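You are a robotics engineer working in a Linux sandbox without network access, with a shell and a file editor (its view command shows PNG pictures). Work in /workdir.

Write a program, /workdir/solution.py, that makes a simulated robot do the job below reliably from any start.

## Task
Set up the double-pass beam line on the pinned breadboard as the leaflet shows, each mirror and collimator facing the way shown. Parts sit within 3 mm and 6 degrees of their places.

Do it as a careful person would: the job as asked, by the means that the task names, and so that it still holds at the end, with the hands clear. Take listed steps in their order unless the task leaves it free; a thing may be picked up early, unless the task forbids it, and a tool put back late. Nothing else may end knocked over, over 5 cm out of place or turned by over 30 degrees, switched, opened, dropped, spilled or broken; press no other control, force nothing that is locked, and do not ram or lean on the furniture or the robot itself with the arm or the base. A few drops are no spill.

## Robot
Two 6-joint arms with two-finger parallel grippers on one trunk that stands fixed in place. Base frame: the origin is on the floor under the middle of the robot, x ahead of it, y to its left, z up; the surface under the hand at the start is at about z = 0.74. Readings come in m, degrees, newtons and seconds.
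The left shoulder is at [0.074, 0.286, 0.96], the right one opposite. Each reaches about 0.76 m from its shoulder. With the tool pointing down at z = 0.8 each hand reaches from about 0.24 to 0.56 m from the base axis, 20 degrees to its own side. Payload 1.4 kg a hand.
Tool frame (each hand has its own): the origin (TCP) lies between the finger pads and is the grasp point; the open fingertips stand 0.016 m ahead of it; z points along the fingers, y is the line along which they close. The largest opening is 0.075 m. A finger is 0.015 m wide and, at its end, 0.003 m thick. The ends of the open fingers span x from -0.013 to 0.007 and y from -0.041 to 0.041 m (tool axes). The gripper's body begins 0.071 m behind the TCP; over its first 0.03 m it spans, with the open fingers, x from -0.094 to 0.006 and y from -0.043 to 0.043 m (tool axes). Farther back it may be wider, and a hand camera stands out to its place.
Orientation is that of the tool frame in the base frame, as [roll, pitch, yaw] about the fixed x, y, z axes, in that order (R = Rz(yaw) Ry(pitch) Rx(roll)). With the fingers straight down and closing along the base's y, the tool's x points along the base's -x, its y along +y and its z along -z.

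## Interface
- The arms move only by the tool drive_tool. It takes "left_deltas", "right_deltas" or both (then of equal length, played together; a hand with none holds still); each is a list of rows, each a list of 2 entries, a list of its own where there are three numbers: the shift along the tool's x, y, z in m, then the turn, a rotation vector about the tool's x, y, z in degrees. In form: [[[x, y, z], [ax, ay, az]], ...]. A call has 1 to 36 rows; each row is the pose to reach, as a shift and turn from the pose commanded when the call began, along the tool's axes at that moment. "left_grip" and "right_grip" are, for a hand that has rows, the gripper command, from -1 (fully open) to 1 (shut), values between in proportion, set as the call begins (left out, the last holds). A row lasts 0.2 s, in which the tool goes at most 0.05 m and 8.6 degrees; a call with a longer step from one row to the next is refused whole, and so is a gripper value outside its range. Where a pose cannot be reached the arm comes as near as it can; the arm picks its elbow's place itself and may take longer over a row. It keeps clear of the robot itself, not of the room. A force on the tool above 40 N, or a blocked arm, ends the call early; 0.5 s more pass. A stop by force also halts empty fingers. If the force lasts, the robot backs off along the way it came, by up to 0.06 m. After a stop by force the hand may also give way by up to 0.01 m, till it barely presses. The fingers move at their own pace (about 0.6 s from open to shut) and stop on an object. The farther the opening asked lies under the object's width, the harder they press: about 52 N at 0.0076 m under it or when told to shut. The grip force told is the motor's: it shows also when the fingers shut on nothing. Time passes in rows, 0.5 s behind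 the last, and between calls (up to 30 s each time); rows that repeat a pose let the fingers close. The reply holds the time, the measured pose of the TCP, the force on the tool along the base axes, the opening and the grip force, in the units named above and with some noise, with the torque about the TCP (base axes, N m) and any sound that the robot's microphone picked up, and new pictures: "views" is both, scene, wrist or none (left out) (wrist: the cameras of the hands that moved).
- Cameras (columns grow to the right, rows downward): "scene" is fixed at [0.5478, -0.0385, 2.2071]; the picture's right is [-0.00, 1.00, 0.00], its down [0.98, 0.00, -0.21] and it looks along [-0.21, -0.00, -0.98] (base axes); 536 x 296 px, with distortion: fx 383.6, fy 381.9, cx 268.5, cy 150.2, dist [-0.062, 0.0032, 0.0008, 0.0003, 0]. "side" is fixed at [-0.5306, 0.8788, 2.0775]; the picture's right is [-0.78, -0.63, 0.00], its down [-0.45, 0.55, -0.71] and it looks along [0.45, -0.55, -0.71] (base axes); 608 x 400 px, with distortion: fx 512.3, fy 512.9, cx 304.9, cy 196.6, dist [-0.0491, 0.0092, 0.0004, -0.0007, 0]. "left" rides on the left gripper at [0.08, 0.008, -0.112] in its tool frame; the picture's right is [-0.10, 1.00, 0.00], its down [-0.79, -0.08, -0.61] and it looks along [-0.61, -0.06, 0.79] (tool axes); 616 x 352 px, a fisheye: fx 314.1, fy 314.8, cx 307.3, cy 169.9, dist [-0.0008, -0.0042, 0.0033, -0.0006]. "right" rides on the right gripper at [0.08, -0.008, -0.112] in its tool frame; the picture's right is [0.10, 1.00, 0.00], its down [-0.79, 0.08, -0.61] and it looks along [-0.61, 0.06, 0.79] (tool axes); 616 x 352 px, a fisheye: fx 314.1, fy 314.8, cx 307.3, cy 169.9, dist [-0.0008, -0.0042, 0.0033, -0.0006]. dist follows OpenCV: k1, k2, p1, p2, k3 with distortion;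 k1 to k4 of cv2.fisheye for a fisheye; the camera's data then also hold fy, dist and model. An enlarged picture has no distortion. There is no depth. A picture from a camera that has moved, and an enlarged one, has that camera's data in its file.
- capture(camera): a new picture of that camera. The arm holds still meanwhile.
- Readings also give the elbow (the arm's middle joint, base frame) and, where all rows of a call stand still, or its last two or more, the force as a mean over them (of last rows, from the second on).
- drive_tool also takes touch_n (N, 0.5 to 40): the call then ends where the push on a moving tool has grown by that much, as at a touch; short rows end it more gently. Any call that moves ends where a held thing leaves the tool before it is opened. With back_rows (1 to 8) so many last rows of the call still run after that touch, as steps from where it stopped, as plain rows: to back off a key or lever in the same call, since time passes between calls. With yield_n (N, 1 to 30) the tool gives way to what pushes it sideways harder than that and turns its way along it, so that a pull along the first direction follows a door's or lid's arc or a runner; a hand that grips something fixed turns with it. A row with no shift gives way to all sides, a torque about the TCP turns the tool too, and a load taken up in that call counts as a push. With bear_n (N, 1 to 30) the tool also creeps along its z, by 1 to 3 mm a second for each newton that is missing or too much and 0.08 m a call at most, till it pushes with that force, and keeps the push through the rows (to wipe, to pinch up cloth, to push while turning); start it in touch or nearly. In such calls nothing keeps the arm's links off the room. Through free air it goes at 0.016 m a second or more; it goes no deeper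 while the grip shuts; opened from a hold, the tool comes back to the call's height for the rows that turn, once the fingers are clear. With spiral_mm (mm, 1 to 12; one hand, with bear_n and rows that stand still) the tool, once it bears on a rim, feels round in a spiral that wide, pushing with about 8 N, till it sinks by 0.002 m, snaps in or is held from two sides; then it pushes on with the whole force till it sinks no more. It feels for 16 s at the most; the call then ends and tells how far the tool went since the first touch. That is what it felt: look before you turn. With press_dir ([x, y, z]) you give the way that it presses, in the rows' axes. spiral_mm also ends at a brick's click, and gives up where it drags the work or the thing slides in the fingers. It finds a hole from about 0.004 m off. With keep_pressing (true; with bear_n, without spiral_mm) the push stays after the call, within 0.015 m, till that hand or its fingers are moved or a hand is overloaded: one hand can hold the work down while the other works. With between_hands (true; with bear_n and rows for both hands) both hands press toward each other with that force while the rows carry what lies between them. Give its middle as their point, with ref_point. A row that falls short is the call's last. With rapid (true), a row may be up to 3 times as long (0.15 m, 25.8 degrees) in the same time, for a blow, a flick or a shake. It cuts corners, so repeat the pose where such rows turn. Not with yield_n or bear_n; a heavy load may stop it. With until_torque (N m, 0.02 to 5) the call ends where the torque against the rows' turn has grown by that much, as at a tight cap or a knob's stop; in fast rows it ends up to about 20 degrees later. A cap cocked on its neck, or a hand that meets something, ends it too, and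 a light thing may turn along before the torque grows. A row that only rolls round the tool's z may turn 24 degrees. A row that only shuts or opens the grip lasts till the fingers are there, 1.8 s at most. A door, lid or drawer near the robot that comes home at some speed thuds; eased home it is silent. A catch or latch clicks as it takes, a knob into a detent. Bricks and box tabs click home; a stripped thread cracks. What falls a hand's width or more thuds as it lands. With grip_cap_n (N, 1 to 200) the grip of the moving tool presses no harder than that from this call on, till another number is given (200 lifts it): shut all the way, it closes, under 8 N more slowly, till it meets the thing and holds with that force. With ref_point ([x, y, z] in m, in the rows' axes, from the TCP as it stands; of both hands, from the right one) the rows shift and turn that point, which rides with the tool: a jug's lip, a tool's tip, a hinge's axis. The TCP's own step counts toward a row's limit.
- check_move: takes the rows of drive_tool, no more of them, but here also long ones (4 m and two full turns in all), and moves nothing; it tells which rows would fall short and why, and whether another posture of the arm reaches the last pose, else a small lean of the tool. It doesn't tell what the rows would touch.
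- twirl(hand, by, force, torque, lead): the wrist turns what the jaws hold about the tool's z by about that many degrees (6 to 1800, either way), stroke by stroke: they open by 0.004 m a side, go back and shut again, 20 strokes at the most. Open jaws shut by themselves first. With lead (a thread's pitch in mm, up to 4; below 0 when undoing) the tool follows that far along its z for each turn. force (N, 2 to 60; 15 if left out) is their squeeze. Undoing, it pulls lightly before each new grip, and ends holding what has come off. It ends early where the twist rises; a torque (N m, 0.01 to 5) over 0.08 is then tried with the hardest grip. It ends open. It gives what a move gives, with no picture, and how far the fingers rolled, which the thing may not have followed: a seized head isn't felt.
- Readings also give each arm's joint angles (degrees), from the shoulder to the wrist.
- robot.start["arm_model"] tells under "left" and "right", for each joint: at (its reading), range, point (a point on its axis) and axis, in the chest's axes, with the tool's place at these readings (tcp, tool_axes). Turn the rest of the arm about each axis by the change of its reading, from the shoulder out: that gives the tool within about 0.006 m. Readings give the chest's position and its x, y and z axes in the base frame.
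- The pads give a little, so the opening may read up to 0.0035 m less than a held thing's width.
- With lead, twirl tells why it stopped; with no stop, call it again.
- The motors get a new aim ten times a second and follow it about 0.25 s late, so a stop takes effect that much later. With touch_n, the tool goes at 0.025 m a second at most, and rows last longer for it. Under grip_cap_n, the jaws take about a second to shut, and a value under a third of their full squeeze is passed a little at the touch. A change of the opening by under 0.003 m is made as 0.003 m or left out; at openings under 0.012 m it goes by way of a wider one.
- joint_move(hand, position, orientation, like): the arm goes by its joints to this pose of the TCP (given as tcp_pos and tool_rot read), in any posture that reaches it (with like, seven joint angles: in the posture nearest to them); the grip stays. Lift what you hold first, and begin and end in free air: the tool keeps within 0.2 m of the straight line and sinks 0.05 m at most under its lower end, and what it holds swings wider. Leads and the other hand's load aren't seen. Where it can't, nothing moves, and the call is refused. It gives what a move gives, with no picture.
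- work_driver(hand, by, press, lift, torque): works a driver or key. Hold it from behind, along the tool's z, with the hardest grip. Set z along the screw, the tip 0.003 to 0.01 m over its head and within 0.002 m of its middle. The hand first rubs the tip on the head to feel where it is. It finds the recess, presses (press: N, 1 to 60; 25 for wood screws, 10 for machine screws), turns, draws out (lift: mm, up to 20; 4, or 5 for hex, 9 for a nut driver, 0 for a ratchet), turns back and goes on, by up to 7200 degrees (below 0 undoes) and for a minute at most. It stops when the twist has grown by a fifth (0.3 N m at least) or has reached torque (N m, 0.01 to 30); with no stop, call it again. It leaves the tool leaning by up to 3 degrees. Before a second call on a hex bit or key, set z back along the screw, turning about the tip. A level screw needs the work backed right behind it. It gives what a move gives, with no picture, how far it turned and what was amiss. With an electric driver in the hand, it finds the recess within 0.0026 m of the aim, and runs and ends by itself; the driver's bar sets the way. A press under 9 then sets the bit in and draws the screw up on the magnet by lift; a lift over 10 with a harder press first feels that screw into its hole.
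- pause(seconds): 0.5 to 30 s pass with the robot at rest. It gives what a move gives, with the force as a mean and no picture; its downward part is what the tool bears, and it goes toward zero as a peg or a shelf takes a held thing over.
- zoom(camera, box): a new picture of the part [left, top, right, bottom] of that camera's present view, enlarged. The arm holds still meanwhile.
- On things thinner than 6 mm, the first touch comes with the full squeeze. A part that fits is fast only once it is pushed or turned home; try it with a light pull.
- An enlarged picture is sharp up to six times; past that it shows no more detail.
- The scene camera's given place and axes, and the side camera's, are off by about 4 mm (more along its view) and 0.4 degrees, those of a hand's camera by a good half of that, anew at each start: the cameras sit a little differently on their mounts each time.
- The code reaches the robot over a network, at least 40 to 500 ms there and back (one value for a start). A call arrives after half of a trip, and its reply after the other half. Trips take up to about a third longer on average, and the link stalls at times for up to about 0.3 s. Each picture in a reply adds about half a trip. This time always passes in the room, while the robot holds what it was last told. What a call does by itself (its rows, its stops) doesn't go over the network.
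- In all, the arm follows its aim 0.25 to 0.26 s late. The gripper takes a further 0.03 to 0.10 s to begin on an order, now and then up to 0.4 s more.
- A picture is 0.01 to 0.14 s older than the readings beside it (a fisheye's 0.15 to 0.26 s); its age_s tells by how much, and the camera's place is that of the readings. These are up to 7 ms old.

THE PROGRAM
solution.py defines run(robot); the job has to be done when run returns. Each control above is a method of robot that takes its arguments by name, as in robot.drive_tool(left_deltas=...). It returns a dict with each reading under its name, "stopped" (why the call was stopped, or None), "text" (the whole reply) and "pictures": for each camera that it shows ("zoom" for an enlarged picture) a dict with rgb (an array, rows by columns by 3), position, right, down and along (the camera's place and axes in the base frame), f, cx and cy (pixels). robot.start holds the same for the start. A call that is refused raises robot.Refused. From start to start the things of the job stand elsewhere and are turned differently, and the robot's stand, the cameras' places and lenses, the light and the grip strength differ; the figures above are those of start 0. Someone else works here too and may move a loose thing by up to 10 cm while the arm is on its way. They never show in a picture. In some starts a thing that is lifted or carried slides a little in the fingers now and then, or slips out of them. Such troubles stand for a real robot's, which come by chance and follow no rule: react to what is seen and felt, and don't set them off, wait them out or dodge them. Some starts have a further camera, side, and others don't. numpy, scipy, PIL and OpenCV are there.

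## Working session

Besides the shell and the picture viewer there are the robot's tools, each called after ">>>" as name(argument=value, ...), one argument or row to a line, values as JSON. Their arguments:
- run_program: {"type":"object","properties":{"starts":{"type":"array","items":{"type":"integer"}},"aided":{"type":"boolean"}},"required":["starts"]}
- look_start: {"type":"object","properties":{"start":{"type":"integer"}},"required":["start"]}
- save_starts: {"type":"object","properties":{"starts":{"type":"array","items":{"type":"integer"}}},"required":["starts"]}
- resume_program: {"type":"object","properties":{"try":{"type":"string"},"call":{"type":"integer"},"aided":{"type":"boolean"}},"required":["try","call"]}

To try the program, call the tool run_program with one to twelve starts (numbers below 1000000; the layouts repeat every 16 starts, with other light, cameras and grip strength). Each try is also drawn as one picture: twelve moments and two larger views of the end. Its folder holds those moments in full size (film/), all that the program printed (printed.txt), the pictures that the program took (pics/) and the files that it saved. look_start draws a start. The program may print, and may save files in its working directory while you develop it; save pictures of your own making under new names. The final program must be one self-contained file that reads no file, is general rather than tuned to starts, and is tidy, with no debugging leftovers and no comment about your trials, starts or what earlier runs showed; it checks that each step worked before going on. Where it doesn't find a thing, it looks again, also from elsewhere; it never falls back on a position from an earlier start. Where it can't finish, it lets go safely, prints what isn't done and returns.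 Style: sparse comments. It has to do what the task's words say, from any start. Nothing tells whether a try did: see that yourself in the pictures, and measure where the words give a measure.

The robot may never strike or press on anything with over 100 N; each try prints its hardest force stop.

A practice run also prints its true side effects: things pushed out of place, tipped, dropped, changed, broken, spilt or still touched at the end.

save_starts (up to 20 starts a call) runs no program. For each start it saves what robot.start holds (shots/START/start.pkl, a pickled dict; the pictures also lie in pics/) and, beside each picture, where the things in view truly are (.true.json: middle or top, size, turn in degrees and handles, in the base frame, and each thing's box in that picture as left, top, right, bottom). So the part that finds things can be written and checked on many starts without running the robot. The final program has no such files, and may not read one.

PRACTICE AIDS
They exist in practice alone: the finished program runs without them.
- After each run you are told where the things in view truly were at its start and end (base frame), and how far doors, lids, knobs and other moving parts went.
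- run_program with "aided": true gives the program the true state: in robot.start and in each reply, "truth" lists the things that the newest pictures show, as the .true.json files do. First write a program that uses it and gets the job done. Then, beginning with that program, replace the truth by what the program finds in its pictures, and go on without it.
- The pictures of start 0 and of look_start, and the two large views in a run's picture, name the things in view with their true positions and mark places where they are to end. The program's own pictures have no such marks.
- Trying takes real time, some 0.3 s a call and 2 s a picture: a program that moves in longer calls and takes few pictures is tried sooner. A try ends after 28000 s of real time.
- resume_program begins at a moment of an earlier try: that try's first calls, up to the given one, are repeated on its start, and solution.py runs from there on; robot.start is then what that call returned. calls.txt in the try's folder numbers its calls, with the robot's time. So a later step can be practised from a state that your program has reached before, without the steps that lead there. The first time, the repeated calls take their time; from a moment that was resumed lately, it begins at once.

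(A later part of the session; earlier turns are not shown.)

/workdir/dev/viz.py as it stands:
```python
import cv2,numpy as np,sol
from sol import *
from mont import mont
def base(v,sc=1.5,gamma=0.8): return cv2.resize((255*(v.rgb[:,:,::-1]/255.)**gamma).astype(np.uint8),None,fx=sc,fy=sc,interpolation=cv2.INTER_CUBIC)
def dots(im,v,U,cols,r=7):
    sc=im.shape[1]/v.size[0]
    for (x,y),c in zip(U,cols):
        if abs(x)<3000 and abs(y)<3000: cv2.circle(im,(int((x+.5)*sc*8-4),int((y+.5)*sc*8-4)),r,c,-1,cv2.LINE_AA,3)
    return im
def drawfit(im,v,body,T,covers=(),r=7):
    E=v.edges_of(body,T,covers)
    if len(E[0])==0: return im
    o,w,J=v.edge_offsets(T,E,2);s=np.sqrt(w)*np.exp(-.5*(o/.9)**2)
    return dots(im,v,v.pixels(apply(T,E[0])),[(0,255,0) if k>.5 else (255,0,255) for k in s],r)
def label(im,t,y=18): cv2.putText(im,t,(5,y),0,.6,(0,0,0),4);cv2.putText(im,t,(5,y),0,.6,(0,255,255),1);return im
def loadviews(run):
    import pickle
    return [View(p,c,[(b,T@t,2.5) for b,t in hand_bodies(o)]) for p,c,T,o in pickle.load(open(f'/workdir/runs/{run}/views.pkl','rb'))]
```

```bash
cd /workdir; cat src/p4a*.py src/p4b*.py
```

```text
# ---------------------------------------------------------------- seeing

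class View:
    def __init__(self, picture, camera, hand):
        self.rgb, self.f, self.middle = picture['rgb'], picture['f'], np.array([picture['cx'], picture['cy']])
        self.camera, self.hand = camera, hand
        self.size = np.array(self.rgb.shape[1::-1])
        self.image = cv2.GaussianBlur(np.sqrt(self.rgb.astype(np.float32) / 255 + 0.02), (0, 0), 0.8)
        self.grain = 1.3 * np.percentile(norm(self.image[::4, 2::4][:, :99] - self.image[::4, ::4][:, :99]), 30) / 2

    @property
    def eye(self):
        return self.camera[:3, 3]

    @cached_property
    def white(self):
        """The bench's colour."""
        colours = self.rgb[::4, ::4].reshape(-1, 3).astype(np.float32)
        light = colours.min(1)
        low, high = np.percentile(light, (65, 90))
        return np.median(colours[(light >= low) & (light <= high)], 0) + 1

    def move(self, T):
        self.camera, self.hand = T @ self.camera, [(body, T @ at, margin) for body, at, margin in self.hand]

    def pixels(self, P):
        C = apply(inv(self.camera), P)
        return self.middle + self.f * C[..., :2] / np.maximum(C[..., 2:], 1)

    def on_level(self, u, z):
        """The points at height z that show at these pixels."""
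        ray = np.insert((u - self.middle) / self.f, 2, 1, -1) @ self.camera[:3, :3].T
        return self.eye + ray * (z - self.eye[2]) / np.minimum(ray[..., 2:], -0.05)

    def scale(self, point):
        return self.f / max(apply(inv(self.camera), point)[2], 30)

    def shows(self, P, covers=(), border=5):
        u = self.pixels(P)
        inside = ((u > border) & (u < self.size - 1 - border)).all(1)
        inside[inside] = ~hidden(P[inside], self.eye, list(covers) + self.hand)
        return inside

    def sample(self, u, image=None):
        u = np.asarray(u, np.float32)
        return cv2.remap(self.image if image is None else image, u[..., 0], u[..., 1], cv2.INTER_LINEAR,
                         borderMode=cv2.BORDER_REPLICATE)

    def edges_of(self, body, T, covers=()):
        P, D, kind = body.seen_edges(apply(inv(T), self.eye))
        keep = self.shows(apply(T, P), covers)
        return P[keep], D[keep], kind[keep]

    def edge_offsets(self, T, edges, reach):
        """How far the picture's edges lie from a body's, how clear they are, and the slopes by its pose."""
        P, D, kind = edges
        u = self.pixels(apply(T, P))
        along = unit(self.pixels(apply(T, P + 0.1 * D)) - u)
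        across = np.c_[-along[:, 1], along[:, 0]]
        reach = int(np.ceil(reach)) + 1
        line = u[:, None] + np.arange(-reach - 4, reach + 5)[:, None] * across[:, None]
        lanes = np.array([self.sample(line + k * along[:, None]) for k in (-2, 0, 2)])
        profile = lanes.mean(0)
        step = norm(profile[:, 5:-3] - profile[:, 3:-5]) / 2
        red = profile[..., 0]
        if reach > 9:
            red = np.where(kind[:, None] == Body.RED_LINE, red - profile[..., 1], red)
        ridge = np.maximum(red[:, 4:-4] - np.maximum(red[:, :-8], red[:, 8:]), 0) + 0.3 * (
            red[:, 4:-4] - (red[:, 3:-5] + red[:, 5:-3]) / 2)
        response = np.where(kind[:, None] >= Body.LINE, np.where(ridge > 0.015, ridge / 2.5, 0), step)
        inner, offsets = response[:, 1:-1], np.arange(1 - reach, reach)
        merit = (np.minimum(inner, 0.03) + 0.15 * inner) * np.exp(-(offsets / reach) ** 2)
        merit *= (inner >= response[:, :-2]) & (inner >= response[:, 2:]) & (inner > self.grain)
        rows, best = np.arange(len(u)), merit.argmax(1)
        low, peak, high = (response[rows, best + k] for k in range(3))
        offset = offsets[best] + np.clip(0.5 * (low - high) / np.minimum(low - 2 * peak + high, -1e-9), -0.5, 0.5)
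        askew = norm(lanes[2, rows, best + 5] - lanes[0, rows, best + 5]) / 4
        weight = np.clip((peak - 1.5 * askew - self.grain) / 0.02, 0, 1) * (merit[rows, best] > 0)
        seen = inv(self.camera) @ T
        C = apply(seen, P)
        slope = np.c_[across, -(across * C[:, :2]).sum(1) / C[:, 2]] * (self.f / C[:, 2:]) @ seen[:3, :3]
        return offset, weight, np.c_[slope, np.cross(P, slope) * RAD]


class Fit:
    """The pose of a body that best explains the edges in a view."""

    def __init__(self, view, body, start, doubt, reaches, covers=(), expected=None):
        self.T, self.score, self.count, self.cov = start, 0.0, 0, doubt
        expected, prior = start if expected is None else expected, inv(doubt)
        for k, reach in enumerate(reaches):
            if k % 3 == 0:
                edges = view.edges_of(body, self.T, covers)
            fine = ((edges[2] == Body.LINE) & (reach > 9)) | ((edges[2] == Body.CREASE) & (reach > 6))
            used = [column[~fine] for column in edges]
            if len(used[0]) < 12:
                self.score = 0.0
                return
            offset, weight, J = view.edge_offsets(self.T, used, reach)
            trust = np.where(used[2] == Body.CREASE, 0.4, 1.0)
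            x, strayed = np.zeros(6), untwist(inv(expected) @ self.T)
            for _ in range(4):
                w = trust * weight / (1 + ((offset - J @ x) / max(0.6, 0.3 * reach)) ** 2) ** 2 / max(1, reach / 2) ** 2
                information = J.T @ (J * w[:, None])
                x = np.linalg.solve(information + prior, J.T @ (w * offset) - prior @ strayed)
            self.T = self.T @ twist(x)
            self.cov = inv(information + np.eye(6) * 1e-4)
            self.support = np.sqrt(weight) * np.exp(-0.5 * ((offset - J @ x) / 1.1) ** 2)
            self.score, self.count, self.edges = np.average(self.support, weights=trust), len(offset), used


def narrowing(reach):
    reaches = [2, 2]
    while reaches[0] < reach:
        reaches.insert(0, reaches[0] * 1.4)
    return reaches


def board_guesses(view, span):
    """Poses within span of the origin where a dark plate with red lines shows."""
    cell, half = 3.0, np.array([105, 219])
    axes = [np.arange(-n, n + 1) * cell for n in ((half + span) // cell).astype(int)]
    P = np.stack([*np.meshgrid(*axes, indexing='ij'), np.zeros((len(axes[0]), len(axes[1])))], -1)
    valid = view.shows(P.reshape(-1, 3)).reshape(P.shape[:2])
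    colour = view.sample(view.pixels(P))
    dark = np.clip((0.8 - colour.mean(2) / np.percentile(view.image, 80)) / 0.08, -1, 1) * valid
    redness = view.image[..., 0] - view.image[..., 1]
    redness = cv2.dilate(cv2.morphologyEx(redness, cv2.MORPH_TOPHAT, np.ones((7, 7))), np.ones((5, 5)))
    red = np.clip(view.sample(view.pixels(P), redness) / 0.05 - 0.4, 0, 1) * (dark > 0)
    x, y = np.meshgrid(*[np.arange(-n, n + 1) * cell for n in half // cell], indexing='ij')
    found = []
    for yaw in range(-12, 13, 3) if span > 100 else (-3, 0, 3):
        u, v, _ = np.moveaxis(apply(turn('z', -yaw), np.stack([x, y, 0 * x], -1)), -1, 0)
        outside = np.maximum(abs(u) - 79, abs(v) - 194)
        plate = np.where(outside < 0, 0.4 + 0.6 * (outside > -20), -1.0 * (outside < 20))
        beam = sum(np.exp(-(np.maximum(abs(u - (a[0] + b[0]) / 2) - abs(a[0] - b[0]) / 2, 0) ** 2 + np.maximum(
            abs(v - (a[1] + b[1]) / 2) - abs(a[1] - b[1]) / 2, 0) ** 2) / 50) for a, b in BEAM)
        match = sum(cv2.matchTemplate(a.astype(np.float32), b.astype(np.float32), cv2.TM_CCORR)
                    for a, b in ((dark, plate), (red, 6 * beam)))
        i, j = np.unravel_index(match.argmax(), match.shape)
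        centre = (np.array([i, j]) - (np.array(match.shape) - 1) / 2) * cell
        found.append((match[i, j], shift(*centre) @ turn('z', yaw)))
    return [T for _, T in sorted(found, key=lambda f: -f[0])[:2]]


def fit_board(view, doubt, covers=()):
    """The board's fit in a view, or None."""
    def attempt(start, reach):
        fit = Fit(view, BOARD, start, doubt, narrowing(reach * view.scale(start[:3, 3])), covers)
        if not fit.score:
            return []
        _, directions, kinds = fit.edges
        lines = [fit.support[(kinds == Body.LINE) & (abs(directions[:, k]) > 0.9)] for k in (0, 1)]
        return [fit] if all(len(line) > 8 and line.mean() > 0.45 for line in lines) else []

    sure = np.sqrt(doubt.diagonal()[:3].sum())
    fits = attempt(np.eye(4), 2 * sure + 2) if sure < 6 else []
    if not fits or fits[0].score < 0.75:
        for start, reach in product(board_guesses(view, 50), (6, 14)):
            fits += attempt(start, reach)
    return max(fits, key=lambda fit: fit.score, default=None)


class Overhead:
    """The fixed camera above the bench."""

    def __init__(self, robot, arms):
        self.robot, self.arms, self.lens = robot, arms, robot.start['pictures']['scene']
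        self.stand = arms[0].stand

    def look(self, point, width):
        """An enlarged picture of a square of the bench."""
        C = apply(inv(self.stand @ picture_pose(self.lens)), point)
        shape = np.array(self.lens['rgb'].shape[1::-1])
        size = (shape * min(width * self.lens['f'] / C[2] / shape[1], 1)).astype(int)
        centre = (self.lens['cx'], self.lens['cy']) + self.lens['f'] * C[:2] / C[2]
        corner = np.clip(centre - size / 2, 0, shape - size).round().astype(int)
        picture = self.robot.zoom(camera='scene', box=[*corner.tolist(), *(corner + size).tolist()])['pictures']['zoom']
        return View(picture, self.stand @ picture_pose(picture), [c for arm in self.arms for c in arm.covers(12)])


# ---------------------------------------------------------------- finding things

def paint_maps(colours):
    """How well colours, relative to the bench's, match each paint."""
    hue, saturation, value = np.moveaxis(cv2.cvtColor(np.float32(colours), cv2.COLOR_RGB2HSV), -1, 0)
    warm = np.clip((saturation - 0.09) / 0.1, 0, 1) * np.clip((value - 0.35) / 0.15, 0, 1)
    cool = np.clip((saturation - 0.25) / 0.12, 0, 1)
    maps = [(cool if 90 < h < 330 else warm) * np.clip((22 - abs((hue - h + 180) % 360 - 180)) / 10, 0, 1)
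            for h in HUES.values()]
    dull = np.clip((0.55 - saturation) / 0.2, 0, 1)
    return np.array(maps + [dull * np.clip((0.78 - value) / 0.25, 0, 1), dull * np.clip((value - 0.25) / 0.2, 0, 1)])


def gradients(image):
    gx, gy = (cv2.Sobel(image, -1, *order, scale=0.125) for order in ((1, 0), (0, 1)))
    xx, yy, xy = (gx * gx).sum(2), (gy * gy).sum(2), (gx * gy).sum(2)
    return np.sqrt(xx + yy), np.arctan2(2 * xy, xx - yy) / 2


def level_doubt(T, *sigmas):
    """A covariance given along the world's axes, in those of the pose."""
    R = np.kron(np.eye(2), T[:3, :3])
    return R.T @ spread(*sigmas) @ R


class Sighting:
    """A part fitted to a view, judged by its edges and paints; facing judges the edges that tell front from back."""

    def __init__(self, view, name, start, doubt, reach, covers=()):
        kind, scale = KINDS[name], view.scale(start[:3, 3])
        self.fit = fit = Fit(view, kind.body, start, doubt, narrowing(reach * scale), covers)
        self.name, self.T, self.score, self.facing = name, fit.T, 0.0, 0.0
        eye = apply(inv(fit.T), view.eye)
        P, paints = kind.seen_spots(eye)
        shown = view.shows(apply(fit.T, P), covers)
        if fit.score and shown.sum() > 3:
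            P, paints = apply(fit.T, P[shown]), paints[shown]
            match = paint_maps(view.sample(view.pixels(P)[None], view.rgb) / view.white)[paints, 0, range(len(P))]
            paint = min((match[paints == k].sum() + 2) / ((paints == k).sum() + 3) for k in set(paints))
            places, _, kinds = fit.edges
            weights = np.where(kinds == Body.CREASE, 0.4, 1) * np.where(places[:, 2] > 8.5, 1, 0.4)
            share = fit.count / len(kind.body.seen_edges(eye)[0])
            self.score = np.average(fit.support, weights=weights) * min(paint / 0.35, 1) * min(share / 0.35, 1)
            telling = kind.reversed_edges.query(places)[0] > 1
            self.facing = (fit.support[telling].sum() + 3) / (telling.sum() + 10)


def recognise(view, point, stances, covers=(), span=22):
    """The best sightings of parts whose middle is near the point; stances tells for each name how it may stand."""
    n, scale, centre = span + 48, view.scale(point), view.pixels(point)
    steps = np.arange(-n, n + 0.1, 0.5) * scale
    grid = centre + np.stack(np.meshgrid(steps, steps), -1)
    patch = view.sample(grid, cv2.GaussianBlur(view.image, (0, 0), max(0.2 * scale, 0.3)))
    strength, angle = gradients(patch)
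    strength = np.clip((strength - 1.5 * np.percentile(strength, 30)) / 0.012, 0, 1)
    clues = [cv2.dilate(strength * np.cos(angle - k * np.pi / 8) ** 8, np.ones((5, 5)))[::2, ::2] for k in range(8)]
    clues = np.vstack([clues, paint_maps(view.sample(grid[::2, ::2], view.rgb) / view.white)]) - 0.4
    behind = view.on_level(grid[::6, ::6], TABLE)
    shown = view.shows(behind.reshape(-1, 3), covers).reshape(behind.shape[:2])
    clues *= cv2.resize(np.float32(shown), clues.shape[1:])
    windows = np.lib.stride_tricks.sliding_window_view(np.float32(clues), (2 * span + 1,) * 2, axis=(1, 2))
    found = []
    for name, poses in stances.items():
        kind, matches = KINDS[name], []
        for T in poses:
            middle = apply(T, kind.body.centre)
            T = shift(*(view.on_level(centre, middle[2]) - middle)) @ T
            eye = apply(inv(T), view.eye)
            P, D, _ = (column[::2] for column in kind.body.seen_edges(eye))
            along = view.pixels(apply(T, P + D)) - view.pixels(apply(T, P))
            Q, paints = kind.seen_spots(eye)
            maps = np.r_[(np.round(np.arctan2(along[:, 0], -along[:, 1]) * 8 / np.pi) % 8).astype(int), paints + 8]
            weights = np.r_[norm(along) / scale, np.where(paints == PAINTS.index('metal'), 0.15, 0.8)]
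            u = np.clip((view.pixels(apply(T, np.vstack([P, Q]))) - centre) / scale + 48, 0, 96).round().astype(int)
            merit = np.tensordot(np.float32(weights), windows[maps, u[:, 1], u[:, 0]], 1) / weights.sum() ** 0.5
            row, column = np.unravel_index(merit.argmax(), merit.shape)
            moved = view.on_level(centre + (np.array([column, row]) - span) * scale, middle[2])
            matches.append((merit.max(), name, shift(*(moved - apply(T, kind.body.centre))) @ T))
        kept = []
        for match in sorted(matches, key=lambda m: -m[0]):
            if len(kept) < 3 and all(norm(untwist(inv(other[2]) @ match[2])[3:]) > 30 for other in kept):
                kept.append(match)
        found += kept
    found.sort(key=lambda m: -m[0])
    slack = (3, 4, 4) if on_board(point, 20) else (1, 0.5, 0.5)
    sightings = [Sighting(view, name, T, level_doubt(T, 3, 3, *slack, 8), 2.5, covers)
                 for merit, name, T in found[:6] if merit > 0.65 * found[0][0] > 0]
    strength *= cv2.resize(np.float32(shown), strength.shape) > 0.9
    for sighting in sightings:
        body, (inside, drawn) = KINDS[sighting.name].body, np.zeros((2, *strength.shape), np.uint8)
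        corners, edges = (((view.pixels(apply(sighting.T, P)) - centre) / scale + n) * 2
                          for P in (body.corners, body.seen_edges(apply(inv(sighting.T), view.eye))[0]))
        cv2.fillConvexPoly(inside, cv2.convexHull(np.int32(corners)), 1)
        drawn[tuple(np.int32(edges.round().clip(0, len(drawn) - 1)).T[::-1])] = 1
        near = cv2.dilate(inside, np.ones((21, 21))) * strength ** 2
        sighting.explained = (near * (cv2.distanceTransform(1 - drawn, cv2.DIST_L2, 3) < 3.5)).sum() / (near.sum() + 50)
    return sorted(sightings, key=lambda s: -s.score * s.explained ** 0.5)


class Clutter:
    """Where a view shows something on the bench or the board that is not accounted for."""

    def __init__(self, view, covers):
        x, y = np.meshgrid(np.arange(-250, 300, 1.5), np.arange(-358, 400, 1.5), indexing='ij')
        P = np.stack([x, y, 0 * x + TABLE / 2], -1)
        plan = cv2.medianBlur(view.sample(view.pixels(P)), 5)
        edges = cv2.dilate(np.clip(gradients(plan)[0] / 0.015 - 0.6, 0, 1), np.ones((2, 2)))[::2, ::2]
        self.view, self.points, plan = view, P[::2, ::2], plan[::2, ::2]
        outside = np.maximum(abs(x) - 79, abs(y) - 194)[::2, ::2]
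        shown = view.shows(self.points.reshape(-1, 3), covers).reshape(outside.shape)
        board = shown & (outside < -7)
        self.busy = edges * (shown & (outside > 9))
        if board.any():
            self.busy[board] = np.clip(norm(plan[board] - np.median(plan[board], 0)) / 0.1 - 1, 0, 1)
        self.open = view.shows(self.points.reshape(-1, 3), border=25 * view.scale((0, 0, 0))).reshape(outside.shape)
        self.explain(covers)

    def explain(self, covers):
        busy = self.busy > 0
        self.busy[busy] *= self.view.shows(self.points[busy], [(body, T, 6) for body, T, _ in covers])

    def dismiss(self, point):
        self.open &= norm(self.points - self.view.on_level(self.view.pixels(point), TABLE / 2)) > 15

    def spot(self, least):
        density = cv2.GaussianBlur(self.busy, (0, 0), 4.5, borderType=cv2.BORDER_CONSTANT)
        density *= (density >= cv2.dilate(density, np.ones((5, 5)))) & self.open
        point = self.points[np.unravel_index(density.argmax(), density.shape)]
        return self.view.on_level(self.view.pixels(point), TABLE + 15) if density.max() > least else None


def locate_leaflet(view):
    """The pose of the middle of the leaflet's lower edge, from its dark pictures on the white sheet; or None."""
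    y, height = (a.ravel() for a in np.meshgrid(np.arange(-204.0, 205, 8), np.arange(6.0, 125, 7)))
    depth = np.max([[cv2.pointPolygonTest(np.float32(outline), p, True) for p in zip(y, height)]
                    for outline in LEAFLET_PICTURES], 0)
    weights = np.where(depth > 0, -1 / (depth > 0).sum(), 1 / (depth <= 0).sum())
    P = apply(turn('y', LEAFLET_SLOPE), np.c_[0 * y, y, height])
    light = cv2.GaussianBlur(view.image.mean(2), (0, 0), 2 * view.scale((200, 0, 50)))
    best = np.array([200.0, 0, 0])
    for span, step in (((72, 240, 21), (8, 12, 3)), ((10, 15, 4), (2, 3, 1))):
        offsets = np.array(list(product(*[np.arange(-a, a + 1, b) for a, b in zip(span, step)])))
        poses = turn('z', best[2] + offsets[:, 2])
        poses[:, :3, 3] = (best + offsets) * (1, 1, 0) + (0, 0, TABLE)
        contrast = np.concatenate([view.sample(view.pixels(apply_each(some, P)), light) @ weights
                                   for some in np.array_split(poses, 20)])
        best = best + offsets[contrast.argmax()]
    return poses[contrast.argmax()] if contrast.max() > 0.12 else None
```

```bash
cd /workdir; cat src/p5*.py src/p6*.py
```

```text
# ---------------------------------------------------------------- planning

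CRUISE = 75.0
NOTHING = np.zeros((0, 3))
BOWS = sorted((np.array([0, -a, b, c, 0, 0]) for a in (0, 3, 7, 12, 20, 30) for b in (-12, -5, 0, 8, 20)
               for c in (-10, 0, 12)), key=norm)
ORDER = [range(len(FAR_ROW)), range(len(FAR_ROW), PINNED), range(PINNED, len(STATIONS))]
# A grasp with a skew comes down askew and turns the part as it closes.
Carry = namedtuple('Carry', 'cost arm part grasp width goal station skew', defaults=(None, 0))


class Bench:
    """What is known to stand where, and which moves that leaves free."""

    def __init__(self, arms):
        self.arms, self.parts, self.rack, self.mistakes = arms, [], {}, []
        self.leaflet = (leaflet_stand(600), shift(150, 0, TABLE))

    def seated(self, station):
        return next((part for part in self.parts if part.station == station), None)

    def add(self, part, least):
        """Notes a part if it was seen clearly enough, and more clearly than one too many of its kind."""
        if part.score < least or any(part.name == other.name and norm(part.middle - other.middle) < 12
                                     and part.score < other.score + 0.1 for other in self.mistakes):
            return False
        if part.name not in self.missing():
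            rival = min((other for other in self.parts if other.name == part.name), key=lambda other: other.score)
            if rival.score > part.score or rival.station is not None:
                return False
            self.parts.remove(rival)
        self.parts.append(part)
        self.note_slot(part)
        return True

    def note_slot(self, part):
        if part.name in HOLDER_OF and part.T[2, 2] > 0.95 and abs(part.T[2, 3] - RACK_FLOOR) < 3 and not on_board(part.middle):
            self.rack[part.name] = shift(*part.T[:2, 3], RACK_FLOOR) @ turn('z', 90)

    def missing(self):
        names = [name for name, _ in STATIONS]
        for part in self.parts:
            names.remove(part.name)
        return sorted(set(names))

    def stances(self, name, point, tipped):
        """How a part may stand or lie near a point."""
        kind, level = KINDS[name], shift(z=2 if on_board(point, 5) else TABLE)
        if name in HOLDER_OF:
            poses = [shift(z=8 if on_board(point) else RACK_FLOOR) @ turn('z', -90)]
        else:
            poses = list(level @ turn('z', np.arange(0, 180 if kind.twofold else 360, 12)))
        if tipped:
            poses += [T for rest in kind.rests for T in level @ turn('z', np.arange(0, 360, 12)) @ rest]
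        return poses

    def bodies(self, *skipped):
        return [(part.kind.body, part.T) for part in self.parts if part not in skipped] + [
            (RACK_POSTS, T) for T in self.rack.values()]

    def covers(self, *skipped):
        return [(body, T, 1.5) for body, T in self.bodies(*skipped)]

    def gap(self, arm, angles, points):
        """How far points of the tool stay from the furniture and the robot's trunk at these joint angles."""
        P, (stand, where) = apply_each(arm.tool(angles), points), self.leaflet
        gaps = [FIXTURES.distance(P), stand.distance(apply(inv(where), P)) - 5,
                TRUNK.distance(apply_each(forward(arm.side, angles), points))]
        return np.min(gaps, 0).min(-1)

    def hover(self, T, load=NOTHING):
        """How far to rise from a tool pose before moving sideways."""
        return max(CRUISE - apply(T, np.vstack([hand_points(40), load]))[:, 2].min(), 20)

    def spare(self, arm, part, where, grasp, width, skew=0):
        """How much wider than the part the hand can open at a grasp; 0 if it does not fit there."""
        T = turned(where, skew) @ grasp
        q = arm.solve(T)[0]
        top = arm.above(q, self.hover(T) + 15)
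        if arm.room(top) < 3:
            return 0
        others = [apply(at, body.skin) for body, at in self.bodies(part) if norm(at[:3, 3] - T[:3, 3]) < 220]
        clouds = [(apply(inv(T), np.vstack(others + [NOTHING])), 3.5), (apply(inv(T) @ where, part.kind.body.skin), 1.5)]
        down = -300 * T[2, :3]
        for spare in (32, 24) if skew else (16, 12, 8):
            opening = round(width + spare)
            hand = hand_bodies(opening) + [(CAMERA, np.eye(4))]
            if self.gap(arm, np.array([q, top]), hand_points(opening)).min() > 0.5 and not any(
                    body.blocks(P - at[:3, 3], P - at[:3, 3] + down, margin).any()
                    for body, at in hand for P, margin in clouds):
                return spare
        return 0

    def tightness(self, *args):
        spare = self.spare(*args)
        return max(16 - spare, 0) ** 2 / 80 if spare else np.inf

    def strain(self, arm, poses):
        """A cost for working at tool poses; infinite out of reach."""
        q, room = arm.solve(poses)
        lean, outward = np.arcsin(-poses[..., 2, 0]) / RAD, 180 - q[..., 1:4].sum(-1)
        cost = ((lean - 10) / 40) ** 2 + 3 * np.maximum(1 - room / 28, 0) ** 2 + np.maximum(outward - 40, 0) / 8
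        return np.where((room > 6) & (poses[..., 2, 2] < -0.45), cost, np.inf)

    def cheapest(self, carries, tries):
        """The best of these carries whose hand fits where it lets go."""
        best = None
        for carry in sorted(carries, key=lambda carry: carry.cost)[:tries]:
            if best and carry.cost >= best.cost:
                break
            cost = carry.cost + self.tightness(carry.arm, carry.part, carry.goal, carry.grasp, carry.width)
            if cost < (best.cost if best else np.inf):
                best = carry._replace(cost=cost)
        return best

    def usable(self, part, places, skew=0):
        """For each arm, the costs of all grasps at the best of these places."""
        grasps, widths, _ = part.grasps
        costs = {}
        for arm in self.arms:
            cost = np.array([self.strain(arm, turned(where, skew) @ grasps) for where in places])
            for i, k in np.argwhere(np.isfinite(cost)):
                cost[i, k] += self.tightness(arm, part, places[i], grasps[k], widths[k], skew)
            costs[arm] = cost.min(0)
        return costs

    def direct(self, part, station):
        grasps, widths, prices = part.grasps
        carries = []
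        for arm, goal in product(self.arms, self.goals(station)):
            cost = prices + 0.5 * self.strain(arm, part.T @ grasps) + self.strain(arm, goal @ grasps)
            for k in np.argsort(cost)[:20]:
                if np.isfinite(cost[k]):
                    total = cost[k] + self.tightness(arm, part, part.T, grasps[k], widths[k]) + part.dislike(arm, grasps[k])
                    carries += [Carry(total, arm, part, grasps[k], widths[k], goal, station)] * int(np.isfinite(total))
        return self.cheapest(carries, 80)

    def free_spots(self, part):
        """Upright poses on the open bench or, for a frame, in empty slots, with a cost for each."""
        spots = np.array(list(product(range(-200, 131, 15), range(-310, 341, 15), [TABLE])), float)
        gap = np.minimum(np.maximum(abs(spots[:, 0]) - 79, abs(spots[:, 1]) - 194),
                         self.leaflet[0].distance(apply(inv(self.leaflet[1]), spots)) - 30)
        for body, T in self.bodies(part):
            gap = np.minimum(gap, norm((spots - apply(T, body.centre))[:, :2]) - (45 if body is RACK_POSTS else 25))
        order = np.argsort(-gap)
        spots = thin_out(np.c_[spots, gap][order][gap[order] > 42] * (1, 1, 0, 1e-3), 55)
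        found = [(shift(x, y, TABLE) @ R, max(65 - gap * 1e3, 0) / 40) for x, y, _, gap in spots
                 for R in turn('z', np.arange(0, 180 if part.kind.twofold else 360, 22.5))]
        if part.name in HOLDER_OF:
            frames = [other.T[:3, 3] for other in self.parts if other.name in HOLDER_OF]
            found = [(T, cost + 5) for T, cost in found] + [
                (T @ turn('z', yaw), 0) for _, T in self.slots() for yaw in (0, 180)
                if norm(np.array(frames) - T[:3, 3]).min() > 15]
        return np.reshape([T for T, _ in found], (-1, 4, 4)), np.array([cost for _, cost in found])

    def slots(self):
        """What can take a frame, and where the frame then stands."""
        return [(part, part.T @ shift(z=8)) for part in self.parts if part.name == 'holder' and part.station is not None]

    def detour(self, part, station):
        """The first of two or more carries, to a spot on the bench from which the station is easier."""
        spots, crowding = self.free_spots(part)
        upright = Part(part.name, np.eye(4))
        grasps, _, prices = upright.grasps
        onward = np.full(len(spots), 20.0)
        self.parts.remove(part)
        for arm, cost in self.usable(upright, self.goals(station)).items():
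            for k in np.flatnonzero(np.isfinite(cost)):
                onward = np.minimum(onward, cost[k] + prices[k] + self.strain(arm, spots @ grasps[k]))
        self.parts.append(part)
        way = norm(spots[:, :2, 3] - part.T[:2, 3]) + norm(spots[:, :2, 3] - STATIONS[station][1][:2, 3])
        grasps, widths, prices = part.grasps
        for skews in ((0,), (15, -15), (30, -30)):
            carries = []
            for skew in skews:
                for arm, cost in self.usable(part, [part.T], skew).items():
                    for k in np.flatnonzero(np.isfinite(cost)):
                        total = 0.5 * (cost[k] + prices[k] + self.strain(arm, spots @ grasps[k]))
                        total += onward + crowding + way / 600 + part.dislike(arm, grasps[k])
                        carries += [Carry(total[i], arm, part, grasps[k], widths[k], spots[i], None, skew)
                                    for i in np.argsort(total)[:25] if np.isfinite(total[i])]
            if best := self.cheapest(carries, 200):
                return best

    def walled_in(self, part):
        """Whether the part would be hard to get at with the board filled."""
        ghosts = [Part(*STATIONS[k]) for k in range(PINNED) if not self.seated(k)]
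        self.parts += ghosts
        costs = self.usable(part, [part.T])
        del self.parts[len(self.parts) - len(ghosts):]
        return min(cost.min(initial=np.inf) for cost in costs.values()) > 3

    def next_carry(self):
        """Parts behind the board come forward first; then the far row, the near row and the frames go on."""
        loose = [part for part in self.parts if part.station is None and part.carries < 7]
        wanted = [[(part, k) for k in group for part in loose if part.name == STATIONS[k][0] and not self.seated(k)
                   and (k < PINNED or self.seated(HOLDER_OF[part.name]))] for group in ORDER]
        for part, station in dict(wanted[0] + wanted[1]).items():
            if part.middle[0] > 60 and not part.carries and self.walled_in(part):
                if carry := self.detour(part, station):
                    return carry
        for pairs in wanted:
            carries = [self.direct(*pair) for pair in pairs]
            best = min(filter(None, carries), key=lambda carry: carry.cost, default=None)
            if pairs and pairs is wanted[-1]:
                hardest = max(range(len(pairs)), key=lambda k: carries[k].cost if carries[k] else np.inf)
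                best = carries[hardest] or self.detour(*pairs[hardest]) or best
            if best and best.cost > 4 and best.station is not None:
                other = self.detour(best.part, best.station)
                return other if other and other.cost + 1 < best.cost else best
            if best := best or next(filter(None, (self.detour(*pair) for pair in pairs)), None):
                return best

    def goals(self, station):
        name, T = STATIONS[station]
        return [T, T @ turn('z', 180)] if KINDS[name].twofold else [T]
# ---------------------------------------------------------------- the job

class Job:
    def __init__(self, robot):
        self.arms = [Arm(robot, name, shift(-500, 0, -752)) for name in ('right', 'left')]
        self.overhead, self.bench = Overhead(robot, self.arms), Bench(self.arms)
        self.active, self.carries = None, 0

    @staticmethod
    def rest_angles(arm):
        return backward(arm.side, shift(160, 570 * arm.side, 1000) @ tool_down(70 * arm.side))[0]

    def find_board(self):
        for arm in self.arms:
            arm.jump(self.rest_angles(arm))
        first = self.overhead.stand
        for guess in board_guesses(self.overhead.look((0, 0, 0), 950), 220):
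            self.overhead.stand = inv(guess) @ first
            fit = fit_board(self.overhead.look((0, 0, 0), 320), spread(15, 15, 7, 0.4, 0.4, 3))
            if fit:
                self.overhead.stand = inv(fit.T) @ self.overhead.stand
                board = inv(self.overhead.stand)
                for arm in self.arms:
                    arm.stand = inv(shift(*board[:2, 3], 752) @ turn('z', heading(board)))
                return fit
        raise Trouble('the breadboard was not found')

    def find_leaflet(self):
        for look in (lambda: self.look_at((200, 0, 60), 440, 350), lambda: self.overhead.look((220, 0, 60), 560)):
            if (view := look()) and (T := locate_leaflet(view)) is not None:
                self.bench.leaflet = (leaflet_stand(215), T)
                return
            self.park()

    def search(self, view, closer, fallen):
        """Adds the missing parts that show in a view, taking a closer look at each candidate."""
        bench = self.bench
        clutter = Clutter(view, bench.covers() + [(*bench.leaflet, 0)])
        while (point := clutter.spot(0.12 if fallen else 0.25)) is not None:
            doubtful = [part for part in bench.parts if part.score < 0.58 and not fallen]
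            stances = {name: bench.stances(name, point, fallen) for name in bench.missing() + [p.name for p in doubtful]}
            if not stances:
                return
            found = recognise(closer(point), point, stances, bench.covers()) if fallen or not on_board(point) else []
            if found and bench.add(Part(found[0].name, found[0].T, found[0].score), 0.5 if fallen else 0.44):
                clutter.explain(bench.covers())
            else:
                clutter.dismiss(point)

    def survey(self, near=(0, 0, 0)):
        """Looks for all parts whose place is not known: from above, then with the hands' cameras."""
        def nearest_first(xs, ys):
            return sorted(product(xs, ys, [0]), key=lambda point: norm(np.subtract(point, near)))

        self.park()
        for fallen, tile in product((False, True), nearest_first((-130, 130), (-240, 20, 280))):
            if self.bench.missing() or not fallen:
                self.search(self.overhead.look(tile, 460), lambda point: self.overhead.look(point, 190), fallen)
        for spot in nearest_first((-180, -60, 60, 170), range(-290, 351, 128)):
            if self.bench.missing() and (view := self.look_at(spot, 330, 280)):
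                self.search(view, lambda point: view, True)

    def look_at(self, point, distance, size):
        """A picture of a point from whichever hand gets there, or None."""
        arms = self.arms[::-1] if point[1] > 0 else self.arms
        for further, arm, lean, yaw in product((0, 60, 120), arms, (0, 15, -15, 30, 45), (0, -30, 30)):
            q = self.viewpoint(arm, point, distance + further, yaw, lean)
            if q is not None:
                self.travel(arm, q, opening=0)
                return arm.look(size, point)

    def travel(self, arm, q, opening=None):
        """Goes to these joint angles, in a bow if the hand or its load would not stay clear otherwise."""
        if self.active not in (None, arm):
            self.park()
        self.active = arm
        points = np.vstack([hand_points(round(max(arm.opening, opening or 0))), arm.load.points if arm.load else NOTHING])
        path = np.array([arm.q] + arm.line(arm.q, q))
        swell = np.sin(np.pi * np.linspace(0, 1, len(path))) ** 2

        def margins(way):
            return np.c_[apply_each(arm.tool(way), points)[..., 2].min(1), self.bench.gap(arm, way, points), arm.room(way)]

        extra = min(len(path), 20) * swell[:, None] * (1, 0.5, 0)
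        needed = np.minimum(margins(path[[0, -1]]).min(0), (CRUISE, 20, 10)) - 3 + extra
        best = None
        for bow in BOWS:
            way = path + swell[:, None] * bow
            lack = (needed - margins(way)).max()
            if not best or lack < best[0]:
                best = (lack, way)
            if lack <= 0:
                break
        arm.follow(best[1][1:], opening)

    def park(self):
        if self.active:
            self.travel(self.active, self.rest_angles(self.active))
        self.active = None

    def viewpoint(self, arm, target, distance, yaw, lean, roll=0):
        """Joint angles from which the target shows just ahead of the fingers, or None."""
        T = tool_down(yaw, lean, roll)
        ray = (T @ arm.eye)[:3, :3] @ unit(np.array([0, -0.25, 1]))
        T[:3, 3] = np.asarray(target) - distance * ray - (T @ arm.eye)[:3, 3]
        q, room = arm.solve(T)
        clear = apply(T, hand_points(0))[:, 2].min() > CRUISE + 20 and self.bench.gap(arm, q[None], hand_points(0))[0] > 20
        return q if clear and room > 20 else None

    def sight_board(self, arm, view):
        """Fits the board, calibrates the arm with it and corrects the view."""
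        fit = fit_board(view, arm.board_doubt(), self.bench.covers())
        if fit:
            arm.learn(inv(view.camera) @ fit.T, fit.cov)
            view.move(inv(fit.T))
        return fit

    def calibrate(self, arm):
        """Looks at the board from many postures, first from afar."""
        rng = np.random.default_rng(0)
        options = []
        for _ in range(600):
            target = (rng.uniform(-20, 20), rng.uniform(-130, 130), 0)
            distance, yaw = rng.uniform(230, 370), rng.uniform(-100, 100)
            q = self.viewpoint(arm, target, distance, yaw, rng.uniform(-20, 35), rng.uniform(-20, 20))
            if q is not None:
                options.append((q, distance - 2 * abs(yaw)))
        options = np.array([q for q, ease in sorted(options, key=lambda o: -o[1])])
        chosen = [0]
        for _ in range(24):
            self.travel(arm, options[chosen[-1]], opening=0)
            self.sight_board(arm, arm.look(280))
            if len(arm.sightings) >= 12:
                return
            gaps = norm((options[:, None] - options[chosen]) * (1.5, 1.5, 1, 1, 1.5, 0.6)).min(1)
            chosen.append(int(gaps[:max(len(options) * len(chosen) // 4, 1)].argmax()))
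        raise Trouble(f'the {arm.name} arm does not see the breadboard well enough')
```

```bash
cd /workdir; cat src/p7*.py; cat dev/drive.py; cat dev/rec.py
```

```text
    def overlook(self, arm, q, point):
        """Joint angles above these from which a point shows well."""
        best = None
        for nod in range(0, 40, 3):
            look = q + (0, 0, 0, nod, 0, 0)
            look = arm.above(look, self.bench.hover(arm.tool(look)))
            if nod and (arm.room(look) < 6 or self.bench.gap(arm, look[None], hand_points(60))[0] < 5):
                break
            best, seen = look, apply(inv(arm.tool(look) @ arm.eye), point)
            if -seen[1] < 0.3 * seen[2]:
                break
        return best

    def sight(self, view, part, slack):
        """The best sighting of a part near its known pose, whichever way it faces."""
        starts = [part.T] if part.kind.twofold else [part.T, part.T @ turn('z', 180)]
        doubt = level_doubt(part.T, slack, slack, 3, 2, 2, 2 * slack)
        return max((Sighting(view, part.name, T, doubt, slack, self.bench.covers(part)) for T in starts),
                   key=lambda sighting: sighting.score + sighting.facing)

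    def locate(self, arm, part):
        """Looks at a loose part and notes its pose; it is struck off if it is not there."""
        bench, view = self.bench, arm.look(280, part.middle)
        best = self.sight(view, part, 4)
        if best.score < 0.6:
            names = {other.name for other in bench.parts if other.station is None} | set(bench.missing())
            stances = {name: bench.stances(name, part.middle, name == part.name) for name in sorted(names)}
            found = recognise(view, part.middle, stances, bench.covers(part))
            best = max([best] + found[:1], key=lambda sighting: sighting.score)
        if best.score < 0.45 or best.name != part.name:
            bench.parts.remove(part)
            bench.mistakes.append(part)
            bench.add(Part(best.name, best.T, best.score), 0.55)
            raise Trouble(f'the {part.name} is not where it was seen')
        change = untwist(inv(part.T) @ best.T)
        part.T, part.score = best.T, max(best.score, part.score)
        bench.note_slot(part)
        return norm(change[:3]) < 10 and norm(change[3:]) < 12

    def pick(self, carry):
        """Takes the part up; False if it stands so differently that the carry has to be planned anew."""
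        arm, part, bench = carry.arm, carry.part, self.bench

        def target():
            return turned(part.T, carry.skew) @ carry.grasp

        spare = bench.spare(arm, part, part.T, carry.grasp, carry.width, carry.skew)
        self.travel(arm, self.overlook(arm, arm.solve(target())[0], part.middle), carry.width + spare)
        arm.jump(arm.command)
        if not self.locate(arm, part):
            return False
        q, room = arm.solve(target())
        if room < 1:
            return False
        top = max(apply(part.T, part.kind.body.corners)[:, 2].max() + 5, 48)
        over = top - apply(target(), hand_points(round(arm.opening)))[:, 2].min()
        arm.lower(arm.above(q, over), bench.hover(target()) - over)
        if not self.locate(arm, part):
            arm.rise(bench.hover(arm.tool()))
            return False
        for height, tolerance in ((over, (0.5, 0.4, 0.4)), (0, (0.2, 0.3, 0.3))):
            if not height:
                arm.reach((0, 0, 0), target()[:3, 3])
            if not arm.home_in((0, 0, 0), target()[:3, 3] + (0, 0, height), tolerance):
                raise Trouble(f'the fingers did not get round the {part.name}')
        arm.grip(0)
        if not arm.holds(carry.width):
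            arm.grip(carry.width + spare)
            raise Trouble(f'the {part.name} was not gripped squarely')
        hold = inv(arm.tool()) @ turned(part.T, carry.skew)
        arm.load = Load(part, shift(y=inv(carry.grasp)[1, 3] - hold[1, 3]) @ hold, carry.width)
        arm.rise(bench.hover(arm.tool(), arm.load.points))
        return True

    def sight_load(self, arm, view):
        """Sees how the part sits in the fingers."""
        load, tool = arm.load, view.camera @ inv(arm.eye)
        if not arm.holds(load.width):
            raise Trouble(f'the {load.part.name} has slipped')
        doubt, best = level_doubt(load.hold, 5, 1.5, 5, 1.5, 8, 1.5), None
        for x, z, angle in sorted(product((0, -6, 6), (0, -5, 5, 10), (0, -12, 12, -25, 25)), key=norm):
            start = tool @ shift(x, 0, z) @ turn('y', angle) @ load.hold
            sighting = Sighting(view, load.part.name, start, doubt, 3)
            if not best or sighting.score > best.score + 0.02:
                best = sighting
            if best.score > 0.65:
                break
        if best.score < 0.4:
            raise Trouble(f'the {load.part.name} is not seen in the fingers')
        load.hold, load.part.T = inv(tool) @ best.T, best.T

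    def sight_goal(self, arm, goal):
        """Looks at the load and the board; tells by what the arm's pose has to be corrected."""
        part = arm.load.part
        view = arm.look(280, apply(arm.tool() @ arm.load.hold, (0, 0, 10)))
        self.sight_load(arm, view)
        if not self.sight_board(arm, view):
            return None
        correction = view.camera @ inv(arm.tool() @ arm.eye)
        part.T = correction @ arm.tool() @ arm.load.hold
        for holder, slot in self.bench.slots():
            if norm(slot[:3, 3] - goal[:3, 3]) < 5:
                doubt = level_doubt(holder.T, 0.6, 0.6, 0.1, 0.1, 0.1, 1)
                sighting = Sighting(view, holder.name, holder.T, doubt, 1.5, self.bench.covers(holder))
                if sighting.score > 0.45:
                    correction = holder.T @ inv(sighting.T) @ correction
        return correction

    def check_fit(self, arm, goal):
        load = arm.load
        if arm.solve(goal @ inv(load.hold))[1] < 2 or not self.bench.spare(arm, load.part, goal, inv(load.hold), load.width):
            raise Trouble(f'the {load.part.name} has shifted too much in the fingers')

    def seat(self, arm, goal):
        """Lines the load up just over the pins or the slot, and lets it down until it is home."""
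        load, bench = arm.load, self.bench
        entry = POST_HEIGHT if load.part.name in HOLDER_OF else PIN_HEIGHT
        aim = shift(z=entry) @ goal
        for _ in range(6):
            q = arm.swung(arm.solve(aim @ inv(load.hold))[0], 6, load.foot)
            arm.lower(q, bench.hover(arm.tool(q), load.points), load.foot)
            for look in range(4):
                if (correction := self.sight_goal(arm, goal)) is None:
                    break
                aim = inv(correction) @ shift(z=entry) @ goal
                there = arm.steer(arm.q, load.foot, aim[:3, 3])
                askew = untwist(inv(aim) @ arm.tool(there) @ load.hold)[3:]
                if norm(askew[:2]) > 2.5 or abs(askew[2]) > 1.3:
                    break
                if look and (abs(there - arm.q)[3:5] < 0.2 + 0.03 * look).all():
                    if self.press(arm, goal, aim, entry):
                        return
                    break
                arm.home_in(load.foot, aim[:3, 3], (0.35, 0.12, 0.14), 6)
            arm.rise(bench.hover(arm.tool(), load.points))
            self.check_fit(arm, goal)
        raise Trouble(f'the {load.part.name} did not go home')

    def press(self, arm, goal, aim, entry):
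        """Swings the load in by the shoulder alone, then pushes it straight home."""
        foot = arm.load.foot
        inside = arm.swung(arm.q, aim[2, 3] - 2 - apply(arm.tool(), foot)[2], foot)
        home = arm.above(inside, -entry - 1, foot)
        arm.glide(list(np.linspace(arm.q, inside, 9)[1:]) + arm.line(inside, home, 0.25))
        self.sight_goal(arm, goal)
        return is_home(arm.load.part.T, goal)

    def put(self, arm, goal):
        """Carries the load over and sets it down."""
        load, bench = arm.load, self.bench
        T = goal @ inv(load.hold)
        self.travel(arm, arm.above(arm.solve(T)[0], bench.hover(T, load.points)))
        self.sight_load(arm, arm.look(280, apply(arm.tool() @ load.hold, (0, 0, 10))))
        self.check_fit(arm, goal)
        if on_board(goal[:3, 3]):
            self.seat(arm, goal)
        else:
            T = shift(z=-3) @ goal @ inv(load.hold)
            arm.lower(arm.solve(T)[0], bench.hover(T, load.points), load.foot)
        arm.grip(load.width + min(max(bench.spare(arm, load.part, goal, inv(load.hold), load.width), 8), 12))
        load.part.T, arm.load = goal, None
        arm.rise(bench.hover(arm.tool()))

    def confirm(self, arm, part, station):
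        """Looks whether a part that was let go sits at its station."""
        self.travel(arm, self.overlook(arm, arm.above(arm.q, -30), part.middle))
        view = arm.look(280, part.middle)
        self.sight_board(arm, view)
        self.judge(part, station, self.sight(view, part, 2))

    def judge(self, part, station, sighting):
        home = [goal for goal in self.bench.goals(station) if is_home(sighting.T, goal)]
        if sighting.score < 0.4:
            self.bench.parts.remove(part)
        part.T, part.station = (home[0], station) if home else (sighting.T, None)
        part.score = 1.0 if home else sighting.score

    def put_aside(self, arm):
        load = arm.load
        spots, costs = self.bench.free_spots(load.part)
        grasp = inv(load.hold)
        costs = costs + self.bench.strain(arm, spots @ grasp) + norm(spots[:, :3, 3] - arm.tool()[:3, 3]) / 600
        carry = self.bench.cheapest([Carry(cost, arm, load.part, grasp, load.width, spot)
                                     for cost, spot in zip(costs, spots) if np.isfinite(cost)], 200)
        self.put(arm, carry.goal)

    def recover(self, arm):
        """Gets the hand up and empty."""
        arm.rise(self.bench.hover(arm.tool(), arm.load.points if arm.load else NOTHING))
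        if arm.stopped:
            arm.jump(arm.q)
        if arm.load and arm.holds(arm.load.width):
            self.put_aside(arm)
        elif arm.load:
            self.bench.parts.remove(arm.load.part)
            arm.load = None

    def perform(self, carry):
        arm, part = carry.arm, carry.part
        part.carries += 1
        try:
            if self.pick(carry):
                self.put(arm, carry.goal)
                if carry.station is not None:
                    self.confirm(arm, part, carry.station)
        except Trouble as trouble:
            print(trouble)
            part.failures.append((arm, carry.grasp))
            self.recover(arm)
        if part not in self.bench.parts:
            self.survey(part.middle)

    def work(self):
        self.find_board()
        for arm in self.arms:
            self.calibrate(arm)
        self.find_leaflet()
        self.survey()
        while self.carries < 60 and (carry := self.bench.next_carry()):
            self.carries += 1
            self.perform(carry)
        self.park()


def run(robot):
    Job(robot).work()
"""development wrapper: logs the job's steps, draws its sightings"""
from rec import *
import sol,os
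from sol import *
from viz import *
def hook(cls,name,after):
    f=getattr(cls,name)
    def g(*a,**k):
        try: out=f(*a,**k)
        except Trouble as e: say(f'!! {name}: {e}');raise
        after(out,*a,**k);return out
    setattr(cls,name,g)
S={}
def say(*a): print(f"[{S['r'].n} {time.time()-S['t']:.0f}s]",*a,file=S['log'],flush=True)
def setup(r,logname='log.txt'):
    S.update(r=r,t=time.time(),log=open(logname,'w'))
    from t6 import desc
    hook(Bench,'next_carry',lambda c,b: say('\n== CARRY',desc(c) if c else None))
    hook(Job,'survey',lambda o,j,*a: say('survey missing',j.bench.missing(),[(p.name[:6],*p.T[:2,3].round().astype(int).tolist(),round(heading(p.T)),round(float(p.score),2)) for p in j.bench.parts if p.station is None]))
    hook(Job,'find_leaflet',lambda o,j: say('leaflet',untwist(j.bench.leaflet[1])))
    hook(Job,'calibrate',lambda o,j,a: say('cal',a.name,a.cal[:6],a.cal[18:24],np.abs(a.board_errors(a.cal,a.sightings)).mean(0)))
    f=Job.sight
    def sight(j,view,part,slack):
        o=f(j,view,part,slack);say(f' sight {part.name} {o.score:.2f}',untwist(inv(part.T)@o.T),'z',o.T[2,3].round(1));return o
    Job.sight=sight
    hook(Arm,'reach',lambda o,a,p,g: say(' reach mm',apply(a.tool(),p)-g,'give %.3f'%a.ways[0,2],'lead',a.lead.round(1).tolist()))
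    h=Arm.home_in
    def hi(a,p,g,t,height=0):
        n=S['r'].n;o=h(a,p,g,t,height);say(' home_in',o,S['r'].n-n,'nudges',(a.swung(a.steer(a.q,p,g),height,p)-a.q)[STEERED]);return o
    Arm.home_in=hi
    hook(Arm,'grip',lambda o,a,w: say(f' grip {w:.0f} -> {a.opening:.1f}'))
    g=Job.sight_load
    def sl(j,arm,view):
        h=arm.load.hold;g(j,arm,view);s=Sighting(view,arm.load.part.name,arm.load.part.T,spread(1,1,1,1,1,1),1);say(f' load {s.score:.2f} moved',untwist(arm.load.hold@inv(h)))
    Job.sight_load=sl
    hook(Job,'sight_board',lambda o,j,a,v: len(a.sightings)>12 and say(' board',(f'{o.score:.2f} n{o.count}',untwist(o.T).round(2).tolist(),np.sqrt(o.cov.diagonal()).round(2).tolist()) if o else None))
    hook(Job,'sight_goal',lambda o,j,a,goal: say(' off goal',untwist(inv(goal)@a.load.part.T),'corr',None if o is None else apply(o,goal[:3,3])-goal[:3,3]))
    hook(Job,'press',lambda o,*a: say(' PRESS',o))
    hook(Job,'judge',lambda o,j,p,k,s: say(' JUDGE',p.name,k,p.station,round(float(s.score),2)))
    for n in('pick','put','seat','locate','recover'): hook(Job,n,lambda *a:None)
def run(robot):
    r=Rec(robot);setup(r);open('sol.py','w').write(open(sol.__file__).read())
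    try: sol.run(r)
    except Exception: say(traceback.format_exc());print('CRASH',traceback.format_exc()[-300:])
    say('end; robot time',round(r.t))
import pickle,time,sys,traceback,numpy as np
np.set_printoptions(precision=2,suppress=True,linewidth=200)
class Rec:
    def __init__(s,r): s.r=r;s.start=r.start;s.Refused=r.Refused;s.f=open('calls.pkl','wb');pickle.dump(r.start,s.f);s.n=0;s.truth=r.start.get('truth');s.t=0
    def __getattr__(s,name):
        def call(**kw):
            t=time.time()
            try: out=getattr(s.r,name)(**kw)
            except s.Refused as e:
                pickle.dump((name,kw,('refused',str(e))),s.f);raise
            s.t+=time.time()-t
            s.n+=1;pickle.dump((name,kw,out),s.f);s.f.flush()
            if out.get('truth'): s.truth=out['truth']
            return out
        return call
class Refused(Exception): pass
class Replay:
    Refused=Refused
    def __init__(s,run): s.f=open(f'/workdir/runs/{run}/calls.pkl','rb');s.start=pickle.load(s.f);s.n=0;s.truth=s.start.get('truth')
    def __getattr__(s,name):
        def call(**kw):
            n,k,out=pickle.load(s.f);s.n+=1;s.kw=k
            assert n==name,(s.n,n,name)
            if isinstance(out,tuple): raise Refused(out[1])
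            if out.get('truth'): s.truth=out['truth']
            return out
        return call
```

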